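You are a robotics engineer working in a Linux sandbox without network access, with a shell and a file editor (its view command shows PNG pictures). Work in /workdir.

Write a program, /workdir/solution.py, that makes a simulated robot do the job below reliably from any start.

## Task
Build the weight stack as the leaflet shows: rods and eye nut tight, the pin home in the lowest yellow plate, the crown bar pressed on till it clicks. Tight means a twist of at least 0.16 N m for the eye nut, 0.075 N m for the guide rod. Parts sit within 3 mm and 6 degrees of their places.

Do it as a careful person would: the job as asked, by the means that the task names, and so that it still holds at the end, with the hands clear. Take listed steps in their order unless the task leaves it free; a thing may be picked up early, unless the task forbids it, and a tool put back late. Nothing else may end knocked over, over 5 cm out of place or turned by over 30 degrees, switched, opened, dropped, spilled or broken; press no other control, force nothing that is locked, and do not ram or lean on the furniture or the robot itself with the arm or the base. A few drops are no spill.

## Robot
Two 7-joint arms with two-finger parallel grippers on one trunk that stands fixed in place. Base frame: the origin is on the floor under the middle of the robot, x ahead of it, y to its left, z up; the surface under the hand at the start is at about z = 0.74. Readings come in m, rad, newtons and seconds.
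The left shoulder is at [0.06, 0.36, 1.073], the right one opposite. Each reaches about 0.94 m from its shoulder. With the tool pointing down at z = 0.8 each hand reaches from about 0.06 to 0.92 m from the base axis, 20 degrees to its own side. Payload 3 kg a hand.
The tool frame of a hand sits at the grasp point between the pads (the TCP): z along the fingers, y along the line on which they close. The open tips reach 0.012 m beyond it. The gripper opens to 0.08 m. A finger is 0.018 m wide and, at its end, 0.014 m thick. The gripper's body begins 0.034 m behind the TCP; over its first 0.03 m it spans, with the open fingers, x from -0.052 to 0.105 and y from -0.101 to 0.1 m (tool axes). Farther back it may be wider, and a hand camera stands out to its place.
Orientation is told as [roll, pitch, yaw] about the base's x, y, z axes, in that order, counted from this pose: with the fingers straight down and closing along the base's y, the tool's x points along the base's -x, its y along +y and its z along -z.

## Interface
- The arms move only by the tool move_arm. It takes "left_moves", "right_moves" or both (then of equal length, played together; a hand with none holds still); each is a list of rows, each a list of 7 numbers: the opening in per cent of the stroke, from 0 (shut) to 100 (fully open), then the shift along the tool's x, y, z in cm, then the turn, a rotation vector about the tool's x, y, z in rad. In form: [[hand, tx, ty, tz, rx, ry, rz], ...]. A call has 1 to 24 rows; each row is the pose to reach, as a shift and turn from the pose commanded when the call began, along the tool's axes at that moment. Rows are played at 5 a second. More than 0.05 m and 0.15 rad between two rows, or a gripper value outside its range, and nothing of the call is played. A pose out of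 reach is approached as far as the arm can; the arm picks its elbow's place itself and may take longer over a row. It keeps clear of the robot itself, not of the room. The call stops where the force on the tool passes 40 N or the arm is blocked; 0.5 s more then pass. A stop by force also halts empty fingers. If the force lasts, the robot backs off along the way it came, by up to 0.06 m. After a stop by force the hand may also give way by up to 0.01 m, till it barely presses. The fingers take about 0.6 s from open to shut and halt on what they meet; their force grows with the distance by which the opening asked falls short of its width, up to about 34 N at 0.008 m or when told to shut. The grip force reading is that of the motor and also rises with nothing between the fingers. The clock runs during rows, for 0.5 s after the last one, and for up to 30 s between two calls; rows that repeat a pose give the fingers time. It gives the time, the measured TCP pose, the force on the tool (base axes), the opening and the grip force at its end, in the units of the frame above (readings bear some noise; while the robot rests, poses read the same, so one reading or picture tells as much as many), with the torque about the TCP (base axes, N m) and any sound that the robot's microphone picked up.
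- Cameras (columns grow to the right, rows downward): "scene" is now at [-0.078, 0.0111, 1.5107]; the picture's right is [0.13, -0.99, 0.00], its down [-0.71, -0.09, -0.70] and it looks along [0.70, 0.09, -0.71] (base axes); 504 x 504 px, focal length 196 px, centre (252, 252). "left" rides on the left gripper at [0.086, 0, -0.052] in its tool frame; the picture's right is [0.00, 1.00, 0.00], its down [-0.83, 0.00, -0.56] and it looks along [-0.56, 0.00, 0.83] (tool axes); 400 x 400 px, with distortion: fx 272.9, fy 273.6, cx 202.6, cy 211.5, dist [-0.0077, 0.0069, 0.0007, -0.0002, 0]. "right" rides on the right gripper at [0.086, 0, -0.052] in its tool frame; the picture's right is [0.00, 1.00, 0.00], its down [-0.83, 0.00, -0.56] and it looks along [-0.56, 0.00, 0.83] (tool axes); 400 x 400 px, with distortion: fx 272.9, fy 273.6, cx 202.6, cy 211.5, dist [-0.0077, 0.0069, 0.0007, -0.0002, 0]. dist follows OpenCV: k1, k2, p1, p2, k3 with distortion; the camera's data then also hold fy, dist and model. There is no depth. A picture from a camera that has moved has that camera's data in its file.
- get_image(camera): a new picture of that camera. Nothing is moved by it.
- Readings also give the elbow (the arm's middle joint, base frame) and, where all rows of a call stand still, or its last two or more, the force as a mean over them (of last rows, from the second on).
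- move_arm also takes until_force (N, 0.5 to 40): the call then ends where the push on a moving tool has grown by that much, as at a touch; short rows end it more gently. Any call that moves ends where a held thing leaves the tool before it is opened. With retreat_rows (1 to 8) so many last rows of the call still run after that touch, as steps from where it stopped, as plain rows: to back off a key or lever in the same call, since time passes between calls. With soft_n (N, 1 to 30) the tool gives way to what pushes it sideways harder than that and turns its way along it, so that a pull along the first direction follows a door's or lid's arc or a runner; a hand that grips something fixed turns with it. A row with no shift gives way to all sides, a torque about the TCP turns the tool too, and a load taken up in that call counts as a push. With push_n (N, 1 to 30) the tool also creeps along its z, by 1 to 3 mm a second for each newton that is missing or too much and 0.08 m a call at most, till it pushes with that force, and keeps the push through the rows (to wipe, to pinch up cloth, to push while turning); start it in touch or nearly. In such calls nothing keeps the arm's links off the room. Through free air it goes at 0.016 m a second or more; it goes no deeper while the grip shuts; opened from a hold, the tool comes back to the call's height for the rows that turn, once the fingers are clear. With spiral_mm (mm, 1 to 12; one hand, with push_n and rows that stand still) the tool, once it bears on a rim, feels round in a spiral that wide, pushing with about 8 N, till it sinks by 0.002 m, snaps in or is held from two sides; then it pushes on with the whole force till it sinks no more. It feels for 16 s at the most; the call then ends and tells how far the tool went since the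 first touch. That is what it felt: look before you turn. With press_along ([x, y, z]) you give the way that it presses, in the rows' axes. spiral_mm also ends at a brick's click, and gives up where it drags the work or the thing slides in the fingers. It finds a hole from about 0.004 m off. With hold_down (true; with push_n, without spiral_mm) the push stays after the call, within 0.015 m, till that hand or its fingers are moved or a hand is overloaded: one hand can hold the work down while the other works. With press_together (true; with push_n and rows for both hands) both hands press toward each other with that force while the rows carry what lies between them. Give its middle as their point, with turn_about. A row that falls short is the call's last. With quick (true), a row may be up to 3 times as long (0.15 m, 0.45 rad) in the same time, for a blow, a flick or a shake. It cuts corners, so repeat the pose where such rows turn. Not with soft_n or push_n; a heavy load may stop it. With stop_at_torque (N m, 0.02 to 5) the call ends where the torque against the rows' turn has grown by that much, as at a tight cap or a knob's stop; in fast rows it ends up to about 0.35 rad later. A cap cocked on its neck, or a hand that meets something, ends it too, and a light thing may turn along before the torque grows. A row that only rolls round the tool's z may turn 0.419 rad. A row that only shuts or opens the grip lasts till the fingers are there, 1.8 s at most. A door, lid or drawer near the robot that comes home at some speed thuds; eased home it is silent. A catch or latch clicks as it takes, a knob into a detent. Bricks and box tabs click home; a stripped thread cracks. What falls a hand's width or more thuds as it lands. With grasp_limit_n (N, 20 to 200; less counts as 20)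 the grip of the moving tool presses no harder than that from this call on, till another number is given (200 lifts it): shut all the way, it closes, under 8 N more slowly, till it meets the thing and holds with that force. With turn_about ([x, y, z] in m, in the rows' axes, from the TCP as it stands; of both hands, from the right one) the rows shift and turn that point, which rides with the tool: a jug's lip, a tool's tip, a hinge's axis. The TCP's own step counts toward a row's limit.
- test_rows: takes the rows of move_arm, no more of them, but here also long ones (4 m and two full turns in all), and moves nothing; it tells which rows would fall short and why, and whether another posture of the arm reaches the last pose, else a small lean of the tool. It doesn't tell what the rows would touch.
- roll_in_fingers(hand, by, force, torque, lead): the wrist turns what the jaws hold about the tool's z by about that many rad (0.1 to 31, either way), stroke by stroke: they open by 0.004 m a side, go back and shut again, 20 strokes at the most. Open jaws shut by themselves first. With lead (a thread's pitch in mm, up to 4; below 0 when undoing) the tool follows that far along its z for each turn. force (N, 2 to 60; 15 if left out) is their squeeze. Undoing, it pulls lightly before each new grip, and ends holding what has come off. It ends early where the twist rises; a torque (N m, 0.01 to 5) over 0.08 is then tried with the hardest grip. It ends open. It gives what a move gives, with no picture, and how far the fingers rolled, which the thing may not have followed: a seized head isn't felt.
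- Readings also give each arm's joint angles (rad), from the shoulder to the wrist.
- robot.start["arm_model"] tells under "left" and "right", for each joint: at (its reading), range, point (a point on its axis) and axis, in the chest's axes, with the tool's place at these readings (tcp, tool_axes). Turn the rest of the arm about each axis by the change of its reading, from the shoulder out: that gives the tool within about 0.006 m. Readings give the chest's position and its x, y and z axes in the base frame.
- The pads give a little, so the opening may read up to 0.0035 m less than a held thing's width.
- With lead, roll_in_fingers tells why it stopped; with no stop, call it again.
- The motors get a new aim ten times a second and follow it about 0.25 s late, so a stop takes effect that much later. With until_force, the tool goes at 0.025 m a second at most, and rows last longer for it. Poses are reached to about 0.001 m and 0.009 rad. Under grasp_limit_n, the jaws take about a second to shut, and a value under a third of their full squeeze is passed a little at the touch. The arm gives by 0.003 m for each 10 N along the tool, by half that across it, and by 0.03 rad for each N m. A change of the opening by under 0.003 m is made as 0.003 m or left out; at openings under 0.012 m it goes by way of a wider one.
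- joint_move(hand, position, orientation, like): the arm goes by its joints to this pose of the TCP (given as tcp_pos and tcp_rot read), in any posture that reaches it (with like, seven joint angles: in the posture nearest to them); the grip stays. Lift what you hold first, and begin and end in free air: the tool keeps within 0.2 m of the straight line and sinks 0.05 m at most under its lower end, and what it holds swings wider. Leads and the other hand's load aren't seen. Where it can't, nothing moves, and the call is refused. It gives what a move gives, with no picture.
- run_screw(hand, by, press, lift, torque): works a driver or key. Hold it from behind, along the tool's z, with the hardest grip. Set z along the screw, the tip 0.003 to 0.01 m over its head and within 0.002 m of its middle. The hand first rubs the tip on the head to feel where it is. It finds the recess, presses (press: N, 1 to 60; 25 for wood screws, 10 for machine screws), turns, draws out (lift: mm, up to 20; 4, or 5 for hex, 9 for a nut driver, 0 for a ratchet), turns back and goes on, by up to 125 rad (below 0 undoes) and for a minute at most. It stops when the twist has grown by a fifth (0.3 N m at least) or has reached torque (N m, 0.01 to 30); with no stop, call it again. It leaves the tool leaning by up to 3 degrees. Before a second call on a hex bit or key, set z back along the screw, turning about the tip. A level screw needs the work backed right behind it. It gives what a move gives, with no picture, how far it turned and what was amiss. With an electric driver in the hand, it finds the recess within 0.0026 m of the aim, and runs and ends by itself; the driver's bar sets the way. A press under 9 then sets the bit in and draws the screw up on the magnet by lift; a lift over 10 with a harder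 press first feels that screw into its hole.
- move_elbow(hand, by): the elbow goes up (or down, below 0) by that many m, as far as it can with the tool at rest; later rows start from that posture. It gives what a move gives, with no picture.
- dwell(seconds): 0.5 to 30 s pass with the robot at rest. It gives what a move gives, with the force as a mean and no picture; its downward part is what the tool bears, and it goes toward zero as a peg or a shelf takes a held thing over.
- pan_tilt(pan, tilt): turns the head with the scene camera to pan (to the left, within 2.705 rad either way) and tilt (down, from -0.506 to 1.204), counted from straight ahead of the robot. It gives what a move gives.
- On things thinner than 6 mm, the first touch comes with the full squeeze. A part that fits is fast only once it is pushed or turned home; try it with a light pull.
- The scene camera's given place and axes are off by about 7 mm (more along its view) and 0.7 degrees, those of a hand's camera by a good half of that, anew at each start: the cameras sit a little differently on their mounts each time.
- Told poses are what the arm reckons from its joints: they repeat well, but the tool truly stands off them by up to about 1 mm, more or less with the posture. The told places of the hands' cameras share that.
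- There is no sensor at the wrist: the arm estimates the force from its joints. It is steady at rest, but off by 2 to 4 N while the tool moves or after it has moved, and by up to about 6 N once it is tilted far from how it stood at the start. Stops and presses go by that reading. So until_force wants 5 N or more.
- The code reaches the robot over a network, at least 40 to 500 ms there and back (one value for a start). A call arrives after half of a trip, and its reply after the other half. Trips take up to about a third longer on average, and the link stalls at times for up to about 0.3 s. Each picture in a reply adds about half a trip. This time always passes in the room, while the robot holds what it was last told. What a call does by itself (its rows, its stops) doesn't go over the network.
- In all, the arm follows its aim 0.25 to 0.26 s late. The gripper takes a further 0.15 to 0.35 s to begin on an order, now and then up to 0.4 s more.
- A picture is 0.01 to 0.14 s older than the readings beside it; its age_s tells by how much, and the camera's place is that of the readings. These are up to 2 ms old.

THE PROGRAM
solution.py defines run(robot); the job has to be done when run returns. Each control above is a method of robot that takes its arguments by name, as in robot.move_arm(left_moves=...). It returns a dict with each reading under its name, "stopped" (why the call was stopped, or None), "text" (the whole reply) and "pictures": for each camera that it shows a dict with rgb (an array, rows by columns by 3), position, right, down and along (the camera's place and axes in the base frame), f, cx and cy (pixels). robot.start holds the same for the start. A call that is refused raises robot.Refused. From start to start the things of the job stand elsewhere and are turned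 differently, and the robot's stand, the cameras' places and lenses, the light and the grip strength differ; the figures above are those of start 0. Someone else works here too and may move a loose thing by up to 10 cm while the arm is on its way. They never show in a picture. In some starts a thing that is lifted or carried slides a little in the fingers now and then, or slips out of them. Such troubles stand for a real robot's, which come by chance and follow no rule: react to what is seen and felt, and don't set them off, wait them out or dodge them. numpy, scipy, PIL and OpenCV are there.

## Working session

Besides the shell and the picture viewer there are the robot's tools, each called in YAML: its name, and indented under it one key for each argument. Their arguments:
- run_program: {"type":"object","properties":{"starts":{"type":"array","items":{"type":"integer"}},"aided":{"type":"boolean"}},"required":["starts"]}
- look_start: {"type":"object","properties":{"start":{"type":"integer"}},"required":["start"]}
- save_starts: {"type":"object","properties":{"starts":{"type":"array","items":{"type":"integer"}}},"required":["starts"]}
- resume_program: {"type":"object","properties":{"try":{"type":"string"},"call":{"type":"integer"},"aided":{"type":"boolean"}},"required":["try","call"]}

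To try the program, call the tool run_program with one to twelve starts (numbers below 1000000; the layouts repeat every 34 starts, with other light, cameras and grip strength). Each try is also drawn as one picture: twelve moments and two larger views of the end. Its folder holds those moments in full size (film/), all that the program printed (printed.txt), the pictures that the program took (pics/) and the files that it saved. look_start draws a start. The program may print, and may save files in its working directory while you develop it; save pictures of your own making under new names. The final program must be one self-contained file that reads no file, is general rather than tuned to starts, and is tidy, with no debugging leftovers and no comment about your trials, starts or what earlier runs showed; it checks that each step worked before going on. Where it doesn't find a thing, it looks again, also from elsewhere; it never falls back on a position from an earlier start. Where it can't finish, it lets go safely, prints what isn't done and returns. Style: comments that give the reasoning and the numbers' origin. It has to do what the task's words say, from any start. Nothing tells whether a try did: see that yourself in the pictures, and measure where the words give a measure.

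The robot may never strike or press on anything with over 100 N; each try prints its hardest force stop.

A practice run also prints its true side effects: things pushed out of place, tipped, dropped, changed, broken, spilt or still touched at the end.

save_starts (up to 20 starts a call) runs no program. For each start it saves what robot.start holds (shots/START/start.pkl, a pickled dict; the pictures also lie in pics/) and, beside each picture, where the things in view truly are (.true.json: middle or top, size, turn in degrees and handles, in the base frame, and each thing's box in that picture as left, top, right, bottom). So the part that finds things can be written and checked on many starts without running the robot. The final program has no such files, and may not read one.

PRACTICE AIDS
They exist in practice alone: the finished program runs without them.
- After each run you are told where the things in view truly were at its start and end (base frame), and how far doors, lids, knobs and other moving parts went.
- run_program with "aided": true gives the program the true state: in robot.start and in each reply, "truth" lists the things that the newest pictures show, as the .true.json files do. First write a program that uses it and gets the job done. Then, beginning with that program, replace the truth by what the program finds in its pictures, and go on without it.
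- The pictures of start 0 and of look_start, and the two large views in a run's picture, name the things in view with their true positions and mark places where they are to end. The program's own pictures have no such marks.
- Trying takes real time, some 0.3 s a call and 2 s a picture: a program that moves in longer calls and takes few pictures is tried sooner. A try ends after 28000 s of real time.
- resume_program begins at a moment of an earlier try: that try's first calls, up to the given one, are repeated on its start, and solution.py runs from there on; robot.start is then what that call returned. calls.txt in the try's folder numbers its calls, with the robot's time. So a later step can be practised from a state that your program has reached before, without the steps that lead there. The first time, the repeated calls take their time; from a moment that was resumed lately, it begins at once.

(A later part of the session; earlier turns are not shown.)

```bash
cd /workdir; cat src/c_vision.py src/d_kinematics.py
```

```text
# ----------------------------------------------------------------------------------------------
# Pictures, and fitting the drawn edges of a part to them
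# ----------------------------------------------------------------------------------------------
MOUNT = pose((0.0864, 0, -0.0521), rot((-0.4676, -0.4676, 1.5196)))  # a hand's camera in its tool frame


class View:
    """A hand camera's picture and pose; `fix` corrects the told pose for the mount's error."""

    def __init__(self, picture, opening, bias, fix):
        self.rgb = np.ascontiguousarray(picture["rgb"])
        self.img = cv2.GaussianBlur(self.rgb.astype(np.float32), (0, 0), 0.6)
        axes = np.column_stack([picture["right"], picture["down"], picture["along"]])
        self.told = pose(picture["position"] + bias, Rotation.from_matrix(axes).as_matrix())
        self.cam, self.tool = self.told @ fix, self.told @ inv(MOUNT)
        self.opening = opening
        self.wood, self.classes = None, None
        self.f = np.array([picture["f"], picture.get("fy", picture["f"])], float)
        self.c = np.array([picture["cx"], picture["cy"]], float)
        self.dist = np.array(picture.get("dist", np.zeros(5)), float)
        self.size = np.array(self.rgb.shape[1::-1])

    @property
    def eye(self):
        return self.cam[:3, 3]

    def project(self, points, cam=None):
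        cam = self.cam if cam is None else cam
        q = (np.asarray(points, float) - cam[:3, 3]) @ cam[:3, :3]
        depth = np.maximum(q[..., 2], 1e-3)
        x, y = np.clip(q[..., 0] / depth, -3, 3), np.clip(q[..., 1] / depth, -3, 3)
        k1, k2, p1, p2, k3 = self.dist
        r2 = np.minimum(x * x + y * y, 2.0)
        radial = 1 + r2 * (k1 + r2 * (k2 + r2 * k3))
        u = x * radial + 2 * p1 * x * y + p2 * (r2 + 2 * x * x)
        v = y * radial + p1 * (r2 + 2 * y * y) + 2 * p2 * x * y
        return np.stack([u, v], -1) * self.f + self.c

    def inside(self, uv, margin=2):
        return ((uv >= margin) & (uv <= self.size - 1 - margin)).all(-1)

    def sample(self, uv, img=None):
        """Bilinear samples at any array of pixel places."""
        img = self.img if img is None else img
        points = uv.reshape(-1, 2).astype(np.float32)
        rows = np.pad(points, ((0, -len(points) % 256), (0, 0))).reshape(-1, 256, 2)
        out = cv2.remap(img, rows, None, cv2.INTER_LINEAR, borderMode=cv2.BORDER_REPLICATE)
        return out.reshape(-1, *img.shape[2:])[:len(points)].reshape(uv.shape[:-1] + img.shape[2:])

    def rays(self, uv):
        q = (np.asarray(uv, float) - self.c) / self.f
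        k1, k2 = self.dist[:2]
        r2 = (q * q).sum(-1, keepdims=True)
        q = q / (1 + r2 * (k1 + r2 * k2))
        return unit(np.concatenate([q, np.ones_like(r2)], -1) @ self.cam[:3, :3].T)

    def on_level(self, uv, z):
        d = self.rays(uv)
        return self.eye + d * ((z - self.eye[2]) / np.minimum(d[..., 2], -1e-3))[..., None]

    def fingers(self):
        return [s.moved(self.tool) for s in finger_solids(self.opening)]

    def sees(self, points, solids=()):
        seen = self.inside(self.project(points), 4)
        seen &= (points - self.eye) @ self.cam[:3, 2] > 0.02
        for solid in self.fingers() + list(solids):
            seen &= ~solid.hides(self.eye, points, 1.5 * MM)
        return seen


def finger_solids(opening):
    """Each finger as its pad and the slanting shank behind it, in the tool's frame."""
    out = []
    for s in (-1, 1):
        out.append(box((0.018, 0.014, 0.021), (0, s * (opening / 2 + 0.007), 0.0015)))
        out.append(box((0.020, 0.024, 0.028), (0, s * (opening / 2 + 0.0155), -0.022)))
    return out


def visible_edges(part, T, view, solids=()):
    edges = part.edges(apply(inv(T), view.eye))
    eye = apply(inv(T), view.eye)
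    keep = view.sees(apply(T, edges[:, :3]), solids)
    if len(part.solids) > 1:
        for solid in part.solids:
            keep &= ~solid.hides(eye, edges[:, :3], -0.7 * MM) | (np.abs(solid.distance(edges[:, :3])) < 0.8 * MM)
    return edges[keep]


def edge_places(view, T, edges):
    """Where the edges fall in the picture, and their unit normals there."""
    uv = view.project(apply(T, edges[:, :3]))
    along = unit(view.project(apply(T, edges[:, :3] + 1e-4 * edges[:, 3:6])) - uv)
    return uv, np.stack([-along[:, 1], along[:, 0]], -1)


def contrast(a, b):
    """Colour difference, relative to the brightness so that shade and sun count alike."""
    return np.linalg.norm(a - b, axis=-1) / np.sqrt((a + b).mean(-1) / 2 + 20) / 11


def find_edges(view, uv, normal, reach):
    """The offset along each normal to the best edge within reach (pixels), and its strength."""
    steps = np.arange(-np.ceil(reach * 2) - 3, np.ceil(reach * 2) + 4) / 2
    along = np.stack([normal[:, 1], -normal[:, 0]], -1)
    at = uv[:, None] + steps[None, :, None] * normal[:, None]
    profile = sum(view.sample(at + k * along[:, None]) for k in (-0.8, 0, 0.8)) / 3
    slope = np.linalg.norm(profile[:, 4:] - profile[:, :-4], axis=-1)
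    strength = contrast(profile[:, 4:], profile[:, :-4])[:, 1:-1]
    before, here, after = slope[:, :-2], slope[:, 1:-1], slope[:, 2:]
    offsets = steps[3:-3]
    peak = (here >= before) & (here > after)
    score = peak * np.sqrt(strength) * np.exp(-0.5 * (offsets / reach) ** 2)
    i, k = np.arange(len(uv)), score.argmax(1)
    bend = np.minimum(before[i, k] - 2 * here[i, k] + after[i, k], -1e-6)
    fine = np.clip(0.25 * (before[i, k] - after[i, k]) / bend, -0.25, 0.25)
    return offsets[k] + fine, strength[i, k] * peak[i, k]


class Match:
    """The edges of one part, found in one picture near where the pose T puts them."""

    def __init__(self, part, T, view, reach, solids=()):
        self.view = view
        self.edges = visible_edges(part, T, view, solids)
        self.count = len(self.edges)
        uv, self.normal = edge_places(view, T, self.edges) if self.count else (np.zeros((0, 2)),) * 2
        offset, strength = find_edges(view, uv, self.normal, reach) if self.count else (np.zeros(0),) * 2
        self.found = uv + offset[:, None] * self.normal
        self.weight = self.edges[:, 6] * np.clip((strength - 0.03) / 0.12, 0, 1)
        self.hits = float((self.edges[:, 6] * (np.abs(offset) < 1.0) * (strength > 0.06)).sum())
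        self.total = float(self.edges[:, 6].sum())

    def misfit(self, T, cam=None):
        return ((self.view.project(apply(T, self.edges[:, :3]), cam) - self.found) * self.normal).sum(-1)


def solve(misfit, weight, x, sigma, scale, rounds=3):
    """Gauss-Newton on pixel misfits with a Cauchy loss; each unknown has a prior 0 +- sigma."""
    x = np.array(x, float)
    for _ in range(rounds):
        r = misfit(x)
        J = np.column_stack([(misfit(x + 1e-5 * e) - r) / 1e-5 for e in np.eye(len(x))])
        w = weight / (1 + (r / scale) ** 2)
        prior = (0.5 / np.asarray(sigma)) ** 2  # an edge is good to about half a pixel
        H = J.T @ (J * w[:, None]) + np.diag(prior)
        x -= np.linalg.solve(H, J.T @ (w * r) + prior * x)
    return x, 0.25 * np.linalg.inv(H)


class Fit:
    """A fitted pose, the share of the part's edges found there, and the spread of the unknowns."""

    def __init__(self, T, share=0.0, count=0, spread=None):
        self.T, self.share, self.count, self.spread = T, share, count, spread


def fit(part, T0, views, sigma, reaches=(6, 4, 2.5, 1.5, 1.5), solids=()):
    """Refine the pose T0 along those of its own six axes whose sigma is not 0."""
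    sigma = np.array(sigma, float)
    free = np.flatnonzero(sigma)
    x, spread = np.zeros(len(free)), np.full(6, np.inf)

    def place(x):
        d = np.zeros(6)
        d[free] = x
        return nudge(T0, d)

    def misfit(x):
        T = place(x)
        return np.concatenate([m.misfit(T) for m in matches])

    for reach in reaches:
        matches = [Match(part, place(x), v, reach, solids) for v in views]
        weight = np.concatenate([m.weight for m in matches] + [[]])
        if len(weight) < 8:
            return Fit(T0, spread=spread)
        x, cov = solve(misfit, weight, x, sigma[free], reach / 3)
    spread = np.zeros(6)
    spread[free] = np.sqrt(np.diag(cov))
    share = sum(m.hits for m in matches) / sum(m.total for m in matches)
    return Fit(place(x), share, len(weight), spread)


def close_fit(part, T0, views, sigma, doubt, solids=()):
    """The same for a part that may be `doubt` off, however large that is in these pictures."""
    pixels = doubt * max(v.f[0] / norm(v.eye - T0[:3, 3]) for v in views)
    return fit(part, T0, views, sigma, [max(1.5, pixels * k) for k in (1, 0.7, 0.45, 0.3, 0.2, 0)], solids)


def best_poses(part, T0, poses, view, solids=()):
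    """These poses, all near T0, ranked by how well the part's edges then lie on the picture's."""
    edges = visible_edges(part, T0, view, solids)
    if len(edges) < 8:
        return [T0]
    edges = edges[::max(1, len(edges) // 120)]
    _, normal = edge_places(view, T0, edges)
    uv = view.project(edges[:, :3] @ poses[:, :3, :3].transpose(0, 2, 1) + poses[:, None, :3, 3])
    strength = contrast(view.sample(uv + 1.5 * normal), view.sample(uv - 1.5 * normal))
    return poses[np.argsort(-(np.sqrt(np.minimum(strength, 0.6)) * view.inside(uv) * edges[:, 6]).sum(1))]


def search(part, T0, view, axes, solids=()):
    """The same for the poses on a grid round T0, given as {axis: offsets}."""
    grid = np.zeros((int(np.prod([len(a) for a in axes.values()])), 6))
    grid[:, list(axes)] = list(itertools.product(*axes.values()))
    poses = np.tile(HERE, (len(grid), 1, 1))
    poses[:, :3, :3], poses[:, :3, 3] = Rotation.from_rotvec(grid[:, 3:]).as_matrix(), grid[:, :3]
    return best_poses(part, T0, T0 @ poses, view, solids)


def span(half, step):
    n = int(np.ceil(half / step))
    return np.arange(-n, n + 1) * step


def calibrate(views, base):
    """The error of a hand camera's mount, and the base plate's pose, from views of it all round.

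    A wrong mount moves the plate differently in each view, which tells the two apart.
    """
    near = {0: span(0.014, 1.5 * MM), 1: span(0.014, 1.5 * MM)}
    for view in views:
        view.cam = view.told
    alone = [fit(BASE, search(BASE, base, v, near)[0], [v], [0.01] * 3 + [0.02] * 3) for v in views]
    good = [(v, f.T) for v, f in zip(views, alone) if f.share > 0.5]
    if len(good) < 4:
        return None

    def place(x):
        return nudge(base, (*x[6:9], 0, 0, x[9]))

    def disagreement(x):
        gaps = [inv(place(x)) @ nudge(v.told, x[:6]) @ inv(v.told) @ T - HERE for v, T in good]
        return np.concatenate([(gap[:3] * (100, 100, 100, 1000)).ravel() for gap in gaps])

    def misfit(x):
        return np.concatenate([m.misfit(place(x), nudge(m.view.told, x[:6])) for m in matches])

    sigma = [0.01] * 8 + [0.3 * MM, 0.03]  # the table's height is known
    x, _ = solve(disagreement, np.ones(12 * len(good)), np.zeros(10), sigma, 1.0, 8)
    for reach in (4, 3, 2, 1.5, 1.5):
        for view in views:
            view.cam = nudge(view.told, x[:6])
        matches = [Match(BASE, place(x), v, reach) for v in views]
        x, _ = solve(misfit, np.concatenate([m.weight for m in matches]), x, sigma, reach / 3)
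    return nudge(HERE, x[:6]), Fit(place(x), sum(m.hits for m in matches) / sum(m.total for m in matches))
# ----------------------------------------------------------------------------------------------
# A model of each arm, to foresee reach, joint limits and where the links will be
# ----------------------------------------------------------------------------------------------
def cross(a, b):
    return np.array([a[1] * b[2] - a[2] * b[1], a[2] * b[0] - a[0] * b[2], a[0] * b[1] - a[1] * b[0]])


class Chain:
    def __init__(self, start, side):
        model = start["arm_model"][side]
        chest = pose(start["chest position"], np.array(start["chest axes"]).T)
        self.q0 = np.array(model["at"])
        self.low, self.high = np.array(model["range"]).T
        self.points = apply(chest, model["point"])
        self.axes = unit(np.array(model["axis"]) @ chest[:3, :3].T)
        axes = Rotation.from_matrix(np.array(model["tool_axes"]).T).as_matrix()
        self.tool = chest @ pose(model["tcp"], axes)
        self.sign = 1 if side == "left" else -1

    def forward(self, q):
        """The tool's pose, and a point on each joint's axis with that axis."""
        R, t = np.eye(3), np.zeros(3)
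        points, axes = np.empty((7, 3)), np.empty((7, 3))
        for i in range(7):
            points[i], axes[i] = R @ self.points[i] + t, R @ self.axes[i]
            R = R @ rot(self.axes[i] * (q[i] - self.q0[i]))
            t = points[i] - R @ self.points[i]
        return pose(t, R) @ self.tool, points, axes

    def inverse(self, T, seed, rounds=25):
        """The joint angles near `seed` that reach T, elbow up as the robot keeps it, or None."""
        q = np.array(seed, float)
        low, high = self.low + JOINT_MARGIN, self.high - JOINT_MARGIN
        low[3], low[5] = STRETCHED, min(WRIST_BENT, q[5])
        for _ in range(rounds):
            now, points, axes = self.forward(q)
            error = np.concatenate([T[:3, 3] - now[:3, 3], 0.3 * rotvec(T[:3, :3] @ now[:3, :3].T)])
            lever = now[:3, 3] - points
            J = np.vstack([np.cross(axes, lever).T, 0.3 * axes.T])
            # A seventh, weak equation keeps the elbow in the upright plane through shoulder and wrist.
            aside = unit(cross(EZ, points[4] - points[1]))
            swing = np.zeros(7)
            swing[:3] = np.cross(axes[:3], points[3] - points[:3]) @ aside
            J = np.vstack([J, 0.03 * swing])
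            off = (points[3] - points[1]) @ aside
            if norm(error) < 0.5 * MM and abs(off) < 0.02:
                break
            step = np.linalg.solve(J.T @ J + 2e-5 * np.eye(7), J.T @ np.append(error, -0.03 * off))
            q = np.clip(q + step * min(1, 0.5 / max(np.abs(step).max(), 1e-9)), low, high)
        return q if norm(error) < 1.0 * MM else None

    def stretch(self, T):
        """How far out the wrist is at T, as a share of the most that the arm can do."""
        return norm(T[:3, 3] - 0.207 * T[:3, 2] - self.points[1]) / 0.805

    def seeds(self, T, twists):
        """Rough postures for T, one for each twist of the forearm."""
        to = T[:3, 3] - 0.207 * T[:3, 2] - self.points[1]
        for twist in twists:
            far = np.hypot(to[0], to[1])
            q = np.array([-self.sign * np.arctan2(to[1], to[0]), 2.4 * (far - 0.48), 0,
                          np.clip(2.3 - 2.8 * (far - 0.48), 1.0, 2.8), twist, 0.9, 0])
            now, _, axes = self.forward(q)
            x = T[:3, 0] - now[:3, 2] * (now[:3, 2] @ T[:3, 0])
            roll = np.arctan2(cross(now[:3, 0], x) @ axes[6], now[:3, 0] @ x)
            middle = (self.low[6] + self.high[6]) / 2
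            q[6] = np.clip(middle + wrap(roll - middle), self.low[6] + 0.2, self.high[6] - 0.2)
            yield q

    def postures(self, T, twists=(0,)):
        found = [self.inverse(T, seed) for seed in self.seeds(T, twists)] if self.stretch(T) < 1 else []
        return [q for q in found if q is not None]

    def capsules(self, q):
        """The links as rows (end, end, radius, wanted clearance), and the tool's pose."""
        T, points, axes = self.forward(q)
        shoulder, elbow, wrist = points[1], points[3], points[4]
        back = axes[4] * np.sign(axes[4] @ (elbow - wrist))
        inner = -self.sign * axes[5]  # the forearm's side plate stands out toward the other arm
        p, z = T[:3, 3], T[:3, 2]
        rows = [(shoulder, elbow, 0.075, 0.03),
                (elbow, wrist + 0.25 * back, 0.07, 0.03),
                (wrist + 0.30 * back, wrist + 0.13 * back, 0.06, 0.02),
                (wrist + 0.2 * back + 0.035 * inner, wrist + 0.08 * inner, 0.052, 0.018),
                (wrist, p - 0.207 * z, 0.055, 0.012),
                (p - 0.245 * z, p - 0.135 * z, 0.047, 0.008),
                (apply(T, (0.03, 0, -0.085)), apply(T, (0.08, 0, -0.06)), 0.008, 0.006)]
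        return np.array([[*a, *b, r, c] for a, b, r, c in rows]), T


JOINT_MARGIN = 0.08
STRETCHED = 0.56  # the elbow's angle below which the robot lets rows fall short (0.46), with a margin
WRIST_BENT = 0.15  # with the wrist straighter than this, the robot may pass over to another posture


@functools.lru_cache(16)
def hand_boxes(opening):
    """The gripper as rows (middle, half size, wanted clearance) in the tool's frame."""
    rows = [(0, 0, -0.092, 0.029, 0.103, 0.058, 0.006),  # body
            (-0.040, 0, -0.061, 0.012, 0.018, 0.018, 0.005),  # the small box on its back
            (0.086, 0, -0.0525, 0.019, 0.016, 0.0185, 0.006)]  # camera
    for s in (-1, 1):
        rows += [(0, s * (opening / 2 + 0.007), 0.0015, 0.009, 0.007, 0.0105, 0.002),
                 (0, s * (opening / 2 + 0.016), -0.0215, 0.0105, 0.011, 0.0125, 0.002)]
    return np.array(rows)


CORNERS = np.array(list(itertools.product((-1, 1), repeat=3)))


def segment_gaps(points, a, b):
    d, along = points - a, b - a
    t = np.clip((d * along).sum(-1) / (along * along).sum(-1), 0, 1)
    return np.linalg.norm(d - t[..., None] * along, axis=-1)


def box_gaps(points, boxes):
    d = np.abs(points[:, None] - boxes[:, :3]) - boxes[:, 3:6]
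    return np.linalg.norm(np.maximum(d, 0), axis=-1) + np.minimum(d.max(-1), 0)


def cloud(solids, step=0.006):
    """Rows (point, radius) that stand for the solids' surfaces."""
    out = [np.zeros((0, 4))]
    for solid in solids:
        half, radius = solid.half, 0.0
        if solid.round and half[2] > half[0]:
            radius, n = half[0], int(2 * half[2] / step) + 2
            points = np.linspace(-1, 1, n)[:, None] * (half[2] - 0.7 * radius) * EZ
        else:
            axes = [np.linspace(-h, h, int(np.ceil(2 * h / step)) + 1) for h in half]
            points = np.stack(np.meshgrid(*axes), -1).reshape(-1, 3)
            points = points[(np.abs(points) > half - 1e-6).any(1)]
            if solid.round:
                points[:, :2] *= np.minimum(1, half[0] / np.hypot(points[:, 0], points[:, 1]).clip(1e-9))[:, None]
        out.append(np.column_stack([apply(solid.T, points), np.full(len(points), radius)]))
    return np.vstack(out)
```

```bash
cd /workdir; cat src/e_arm.py src/f_motion.py
```

```text
# ----------------------------------------------------------------------------------------------
# The arms
# ----------------------------------------------------------------------------------------------
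STROKE = 0.08


def between(A, B, t):
    return pose(A[:3, 3] + t * (B[:3, 3] - A[:3, 3]), A[:3, :3] @ rot(t * rotvec(inv(A) @ B)))


def ramp(A, B, step, angle=0.14):
    """Poses from A (left out) to B, no more than step and angle apart."""
    n = max(1, int(np.ceil(max(norm(B[:3, 3] - A[:3, 3]) / step, norm(rotvec(inv(A) @ B)) / angle))))
    return [between(A, B, k / n) for k in range(1, n + 1)]


def apart(A, B):
    """One number for how far two poses differ; a radian counts as 0.1 m."""
    return norm(A[:3, 3] - B[:3, 3]) + 0.1 * norm(rotvec(inv(A) @ B))


class Trouble(Exception):
    """A move did not go as planned; the step is begun again."""


class Arm:
    def __init__(self, robot, side):
        self.robot, self.side = robot, side
        self.sign = 1 if side == "left" else -1
        self.chain = Chain(robot.start, side)
        self.fix = HERE  # corrects the camera's mount
        self.bias = np.zeros(3)  # brings this arm's reckoning into line with the other's
        self.wood = None
        self.grip = STROKE  # the opening asked for
        self.thing, self.held = None, None  # what the hand holds, and its pose in the tool's frame
        self.way_out = None  # in a tight place: the pose to which the hand can back out straight
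        self.clicked = False
        self.failures = []  # poses at which, or on the way to which, there was trouble
        # High up before its own shoulder a hand is out of the way of everything.
        self.home = tool_pose((0.38, self.sign * 0.42, 1.08))
        self.home_posture = self.chain.postures(self.home)[0]
        self.mate = None  # the other arm, imagined at its home
        self.read(robot.start)
        self.aim = self.T  # the pose commanded last: rows count from it

    @property
    def load(self):
        return [s.moved(self.held) for s in self.thing.bulk] if self.thing else []

    def read(self, reply):
        key = self.side + "_"
        roll, pitch, yaw = reply[key + "tcp_rot"]
        self.T = tool_pose(reply[key + "tcp_pos"] + self.bias, yaw, pitch, roll)
        self.q = np.array(reply[key + "joint angles"])
        self.opening, self.squeeze = reply[key + "gripper_width"], reply[key + "grasp_force"]
        self.force, self.torque = np.array(reply[key + "force"]), np.array(reply[key + "wrist_torque"])
        self.text = reply["text"]
        self.clicked |= "snap" in self.text or "click" in self.text
        return reply

    def call(self, control, **arguments):
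        try:
            return self.read(control(**arguments))
        except self.robot.Refused as refusal:
            raise Trouble(f"{self.side} arm: {refusal}") from None

    def rows(self, poses):
        percent = float(np.clip(self.grip / STROKE * 100, 0, 100))
        steps = [inv(self.aim) @ P for P in poses]
        return [[percent, *map(float, D[:3, 3] * 100), *map(float, rotvec(D))] for D in steps]

    def play(self, poses, **options):
        """Play poses as rows. False if a touch or twist that was asked for ended them."""
        feeling = {"until_force", "stop_at_torque", "spiral_mm"} & set(options)
        while poses:
            n = 1
            while n < min(24, len(poses)) and norm(rotvec(inv(self.aim) @ poses[n])) < 3.0:
                n += 1
            stopped = self.call(self.robot.move_arm, **{self.side + "_moves": self.rows(poses[:n])}, **options)["stopped"]
            played, poses = [self.aim] + poses[:n], poses[n:]
            short = "out of reach" in self.text
            if "on the row's line" in self.text:
                line_ = [between(A, B, t) for A, B in zip(played, played[1:]) for t in np.linspace(0, 1, 12)]
                self.aim = min(line_, key=lambda P: apart(P, self.T))
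            elif stopped or short or "push_n" in options or "soft_n" in options:
                self.aim = self.T
            else:
                self.aim = played[-1]
            if (short and apart(self.T, played[-1]) > 0.004) or "left the tool" in self.text or (stopped and not feeling):
                raise Trouble(f"{self.side} arm: {stopped or 'a pose was out of reach'}")
            if stopped:
                return False
        return True

    def go(self, target, step=0.045, hold=1, **options):
        return self.play(ramp(self.aim, target, step) + [target] * hold, **options)

    def by(self, d, step=0.02, hold=0, **options):
        return self.go(pose(d) @ self.aim, step, hold, **options)

    def feel(self, target, force=8, step=0.005):
        """Move slowly to target. False if the tool met something on the way."""
        return self.go(target, step, until_force=force)

    def settle(self, target, within=0.3 * MM, point=(0, 0, 0)):
        """Joint friction leaves the tool up to 1 mm short: aim beyond by what that point of it misses."""
        self.go(target, 0.015, hold=2)
        for _ in range(3):
            missing = apply(target, point) - apply(self.T, point)
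            if norm(missing) < within:
                return
            self.by(0.8 * missing, hold=2)

    def jaws(self, opening):
        self.grip = opening
        try:
            self.play([self.aim] * 2)
        except Trouble:  # the jolt of the jaws' first touch can end the call early
            LOG("jaws stopped", self.side, self.opening, self.squeeze, self.force)
            self.play([self.aim] * 2)

    def take(self, thing, squeeze=0.0):
        """Shut the jaws on the thing; they bring its middle onto their own."""
        self.jaws(squeeze)
        self.thing, self.held = thing, inv(self.T) @ thing.T
        self.held[1, 3] = 0

    def release(self, opening):
        if self.thing:
            self.thing.T = self.T @ self.held
        self.thing = None
        self.jaws(opening)

    def leave(self, to=None, **options):
        """Back out without turning. False if a touch that was asked for ended that."""
        self.way_out = self.way_out if to is None else to
        if self.way_out is not None and self.by(self.way_out[:3, 3] - self.aim[:3, 3], **options):
            self.way_out = None
        return self.way_out is None

    def roll(self, by, torque):
        """Screw in what is between the jaws (the threads are M8, pitch 1.25 mm). True once it is that tight."""
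        self.call(self.robot.roll_in_fingers, hand=self.side, by=float(by), force=30, torque=torque, lead=1.25)
        self.aim, self.grip = self.T, self.opening
        return "rose to the torque" in self.text

    def swing_home(self):
        """Go home by the joints. That also brings back the posture for which the ways are planned."""
        LOG("swing home", self.side, self.q - self.home_posture)
        self.call(self.robot.joint_move, hand=self.side, position=(self.home[:3, 3] - self.bias).tolist(),
                  orientation=[0.0, 0.0, 0.0], like=self.home_posture.tolist())
        LOG("   swung", self.q - self.home_posture, (self.T - self.home)[:3, 3])
        self.aim = self.T

    def shuns(self, T):
        """Where the arm has met something that it did not foresee, it does not go again."""
        return any(apart(T, P) < 0.008 for P in self.failures)

    def look(self):
        picture = self.robot.get_image(camera=self.side)["pictures"][self.side]
        view = View(picture, self.opening, self.bias, self.fix)
        view.wood = self.wood
        return view

    def solids(self):
        return [box(2 * b[3:6], b[:3]).moved(self.T) for b in hand_boxes(self.opening)]

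    def holds(self):
        # The pads give, so the opening reads up to 3.5 mm short; the nut's collar reads up to 2.3 mm more.
        widths = {"head": (0.036, 0.012), "nut": (0.006, 0.0205, 0.022)}.get(self.thing.kind, [KINDS[self.thing.kind].width])
        return self.squeeze > 2 and any(-0.0037 < self.opening - w < 0.002 for w in widths)

    def holds_upright(self):
        """Whether the part hangs from the hand as it is to stand in the stack."""
        return self.held[2, 2] < -0.7

    def check_hold(self):
        if not self.holds():
            LOG("bad hold", self.thing.kind, self.side, self.opening, self.squeeze, self.T[:3, 3])
            raise Trouble(f"the {self.side} hand does not hold the {self.thing.kind} as it should")

    def bare(self, q=None):
        """The same arm imagined without its load, and in another posture if one is given."""
        twin = copy.copy(self)
        twin.thing = None
        if q is not None:
            twin.q, twin.T = q, self.chain.forward(q)[0]
        return twin

    def points(self):
        """The arm as an obstacle to the other one."""
        balls = [np.append(c[:3] + t * (c[3:6] - c[:3]), c[6])
                 for c in self.chain.capsules(self.q)[0] for t in np.linspace(0, 1, 8)]
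        return np.vstack(balls + [cloud(self.solids() + [s.moved(self.T) for s in self.load], 0.012)])
# ----------------------------------------------------------------------------------------------
# What is where, and ways through it
# ----------------------------------------------------------------------------------------------
TABLE = 0.74


class Thing:
    def __init__(self, kind, part, T):
        self.kind, self.part, self.T = kind, part, T
        self.bulk = getattr(part, "bulk", part.solids)
        self.skin = cloud(self.bulk, {"clutter": 0.012, "wall": 0.04}.get(kind, 0.006))
        self.resting = T  # how it lay when it was last picked up
        self.entered = False  # in its hole or on its rods, so that it can be let go
        self.built = False  # finished, and seen in its place
        self.lost = None  # where it left the hand, as long as it has not been seen again
        self.share = 0.0  # how well the pictures showed it when it was found

    def at(self, T):
        """The same thing imagined at another pose."""
        twin = copy.copy(self)
        twin.T = T
        return twin

    @property
    def p(self):
        return self.T[:3, 3]

    @property
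    def top(self):
        return self.points()[:, 2].max()

    @property
    def standing(self):
        """Whether a rod or the head plate offers its top to a hand."""
        return self.part in (ROD, HEAD) and self.T[2, 2] > 0.3

    @property
    def upended(self):
        """Whether a part has come to stand on an edge or end."""
        return abs(self.T[2, 2]) < 0.6 if self.part in (PLATE, CROWN, BUFFER, PIN) else self.standing and self.T[2, 2] < 0.9

    @property
    def askew(self):
        """Whether a part lies in any other way than flat on the table."""
        if self.part is NUT:
            return self.p[2] > TABLE + 0.016
        return self.part in (ROD, HEAD) or self.T[2, 2] < 0.998 or abs(self.p[2] - TABLE - KINDS[self.kind].height) > 0.003

    def solids(self):
        return [s.moved(self.T) for s in self.part.solids]

    def points(self):
        return np.column_stack([apply(self.T, self.skin[:, :3]), self.skin[:, 3]])


class Space:
    """The obstacles as one arm meets them, with its present opening and load.

    A clearance is by how much the arm keeps more than the wanted distance from them.
    """

    def __init__(self, arm, things, opening=None, load=()):
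        self.chain = arm.chain
        self.opening = arm.opening if opening is None else opening
        self.load = load
        points = np.vstack([np.zeros((0, 4))] + [t.points() for t in things])
        self.points = points[points[:, 2] > TABLE + 2 * MM]
        # Sorted into cubes of 30 mm, only the points near a link need be looked at.
        cubes = np.floor(self.points[:, :3] / 0.03)
        _, first, self.cube = np.unique(cubes @ (1, 300, 90000), return_index=True, return_inverse=True)
        self.middles, self.radii = (cubes[first] + 0.5) * 0.03, np.full(len(first), 0.026)
        np.maximum.at(self.radii, self.cube, 0.026 + self.points[:, 3])

    def near(self, gaps):
        """The points of those cubes whose middles have such gaps to a thing that they may touch it."""
        close = gaps < self.radii
        return self.points[close[self.cube]] if close.any() else self.points[:0]

    def hand(self, T):
        boxes, back = hand_boxes(self.opening), inv(T)
        lowest = T[2, 3] + boxes[:, :3] @ T[2, :3] - boxes[:, 3:6] @ np.abs(T[2, :3])
        least = (lowest - TABLE - np.where(boxes[:, 6] > 0.002, boxes[:, 6], 0)).min()
        middles = apply(back, self.middles)
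        gaps = np.linalg.norm(middles - (0, 0, -0.07), axis=1) - 0.15
        gaps[gaps < self.radii] = box_gaps(middles[gaps < self.radii], boxes).min(1) - 0.006
        near = self.near(gaps)
        least = (box_gaps(apply(back, near[:, :3]), boxes) - boxes[:, 6] - near[:, 3:]).min(initial=least)
        for solid in self.load:
            near, placed = self.near(solid.distance(middles) - 0.008), solid.moved(T)
            least = min(least, placed.T[2, 3] - solid.half @ np.abs(placed.T[2, :3]) - TABLE - 0.008)
            least = (placed.distance(near[:, :3]) - near[:, 3] - 0.008).min(initial=least)
        return min(float(least), 0.001)

    def clearance(self, q):
        capsules, T = self.chain.capsules(q)
        a, b, need = capsules[:, :3], capsules[:, 3:6], capsules[:, 6] + capsules[:, 7]
        least = min(self.hand(T), (np.minimum(a[:, 2], b[:, 2]) - need - TABLE).min())
        for k, gaps in enumerate((segment_gaps(self.middles[:, None], a, b) - need).T):
            near = self.near(gaps)
            if len(near):
                least = min(least, (segment_gaps(near[:, :3], a[k], b[k]) - near[:, 3]).min() - need[k])
        return float(least)

    def straight(self, q, target, least=0.0):
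        """The posture at the end of a straight move to target, if the arm gets there clear."""
        for T in ramp(self.chain.forward(q)[0], target, 0.02):
            q = self.chain.inverse(T, q)
            if q is None or self.clearance(q) < least:
                return None
        return q

    def sweep(self, a, b, least):
        """Poses on the way from posture a to b with all joints turning evenly, if it is clear."""
        A, B = self.chain.forward(a)[0], self.chain.forward(b)[0]
        n = int(max(norm(A[:3, 3] - B[:3, 3]) / 0.015, np.abs(a - b).max() / 0.1)) + 1
        order = sorted(range(1, n + 1), key=lambda k: -(k & -k))  # coarse first, to fail early
        if any(self.clearance(a + (b - a) * k / n) < least for k in order):
            return None
        return [self.chain.forward(a + (b - a) * k / n)[0] for k in range(1, n + 1)]

    def raised(self, q, z):
        """The posture lifted to the height z, drawn in where the arm's length asks for it."""
        T = self.chain.forward(q)[0]
        if T[2, 3] >= z:
            return q
        inward = unit((self.chain.points[1] - T[:3, 3]) * (1, 1, 0))
        for drawn in (0, 0.03, 0.07, 0.12):
            up = self.chain.inverse(pose((z - T[2, 3]) * EZ + drawn * inward) @ T, q)
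            if up is not None:
                return up
        return None

    def route(self, a, b):
        """Poses from posture a to b: direct, else over the things in between."""
        ends = [min(0, self.clearance(q) - 0.001) for q in (a, b)]
        for z in (0, 0.86, 0.94, 1.05, 1.13, 1.26):
            stops = [a, self.raised(a, z), self.raised(b, z), b]
            if any(q is None for q in stops):
                continue
            legs = []
            least = [ends[0], min(ends[0] * (stops[1] is a), ends[1] * (stops[2] is b)), ends[1]]
            for k in (1, 0, 2):
                legs.append([] if stops[k] is stops[k + 1] else self.sweep(stops[k], stops[k + 1], least[k]))
                if legs[-1] is None:
                    break
            else:
                return legs[1] + legs[0] + legs[2]
        return None


def thinned(start, poses, step=0.045, angle=0.135):
    """As few of the poses as keep each row within the robot's limits."""
    out = [start]
    for T, ahead in zip(poses, poses[1:] + [None]):
        if ahead is None or norm(ahead[:3, 3] - out[-1][:3, 3]) > step or norm(rotvec(inv(out[-1]) @ ahead)) > angle:
            out += ramp(out[-1], T, step + 0.002, angle + 0.005)
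    return out[1:]
```

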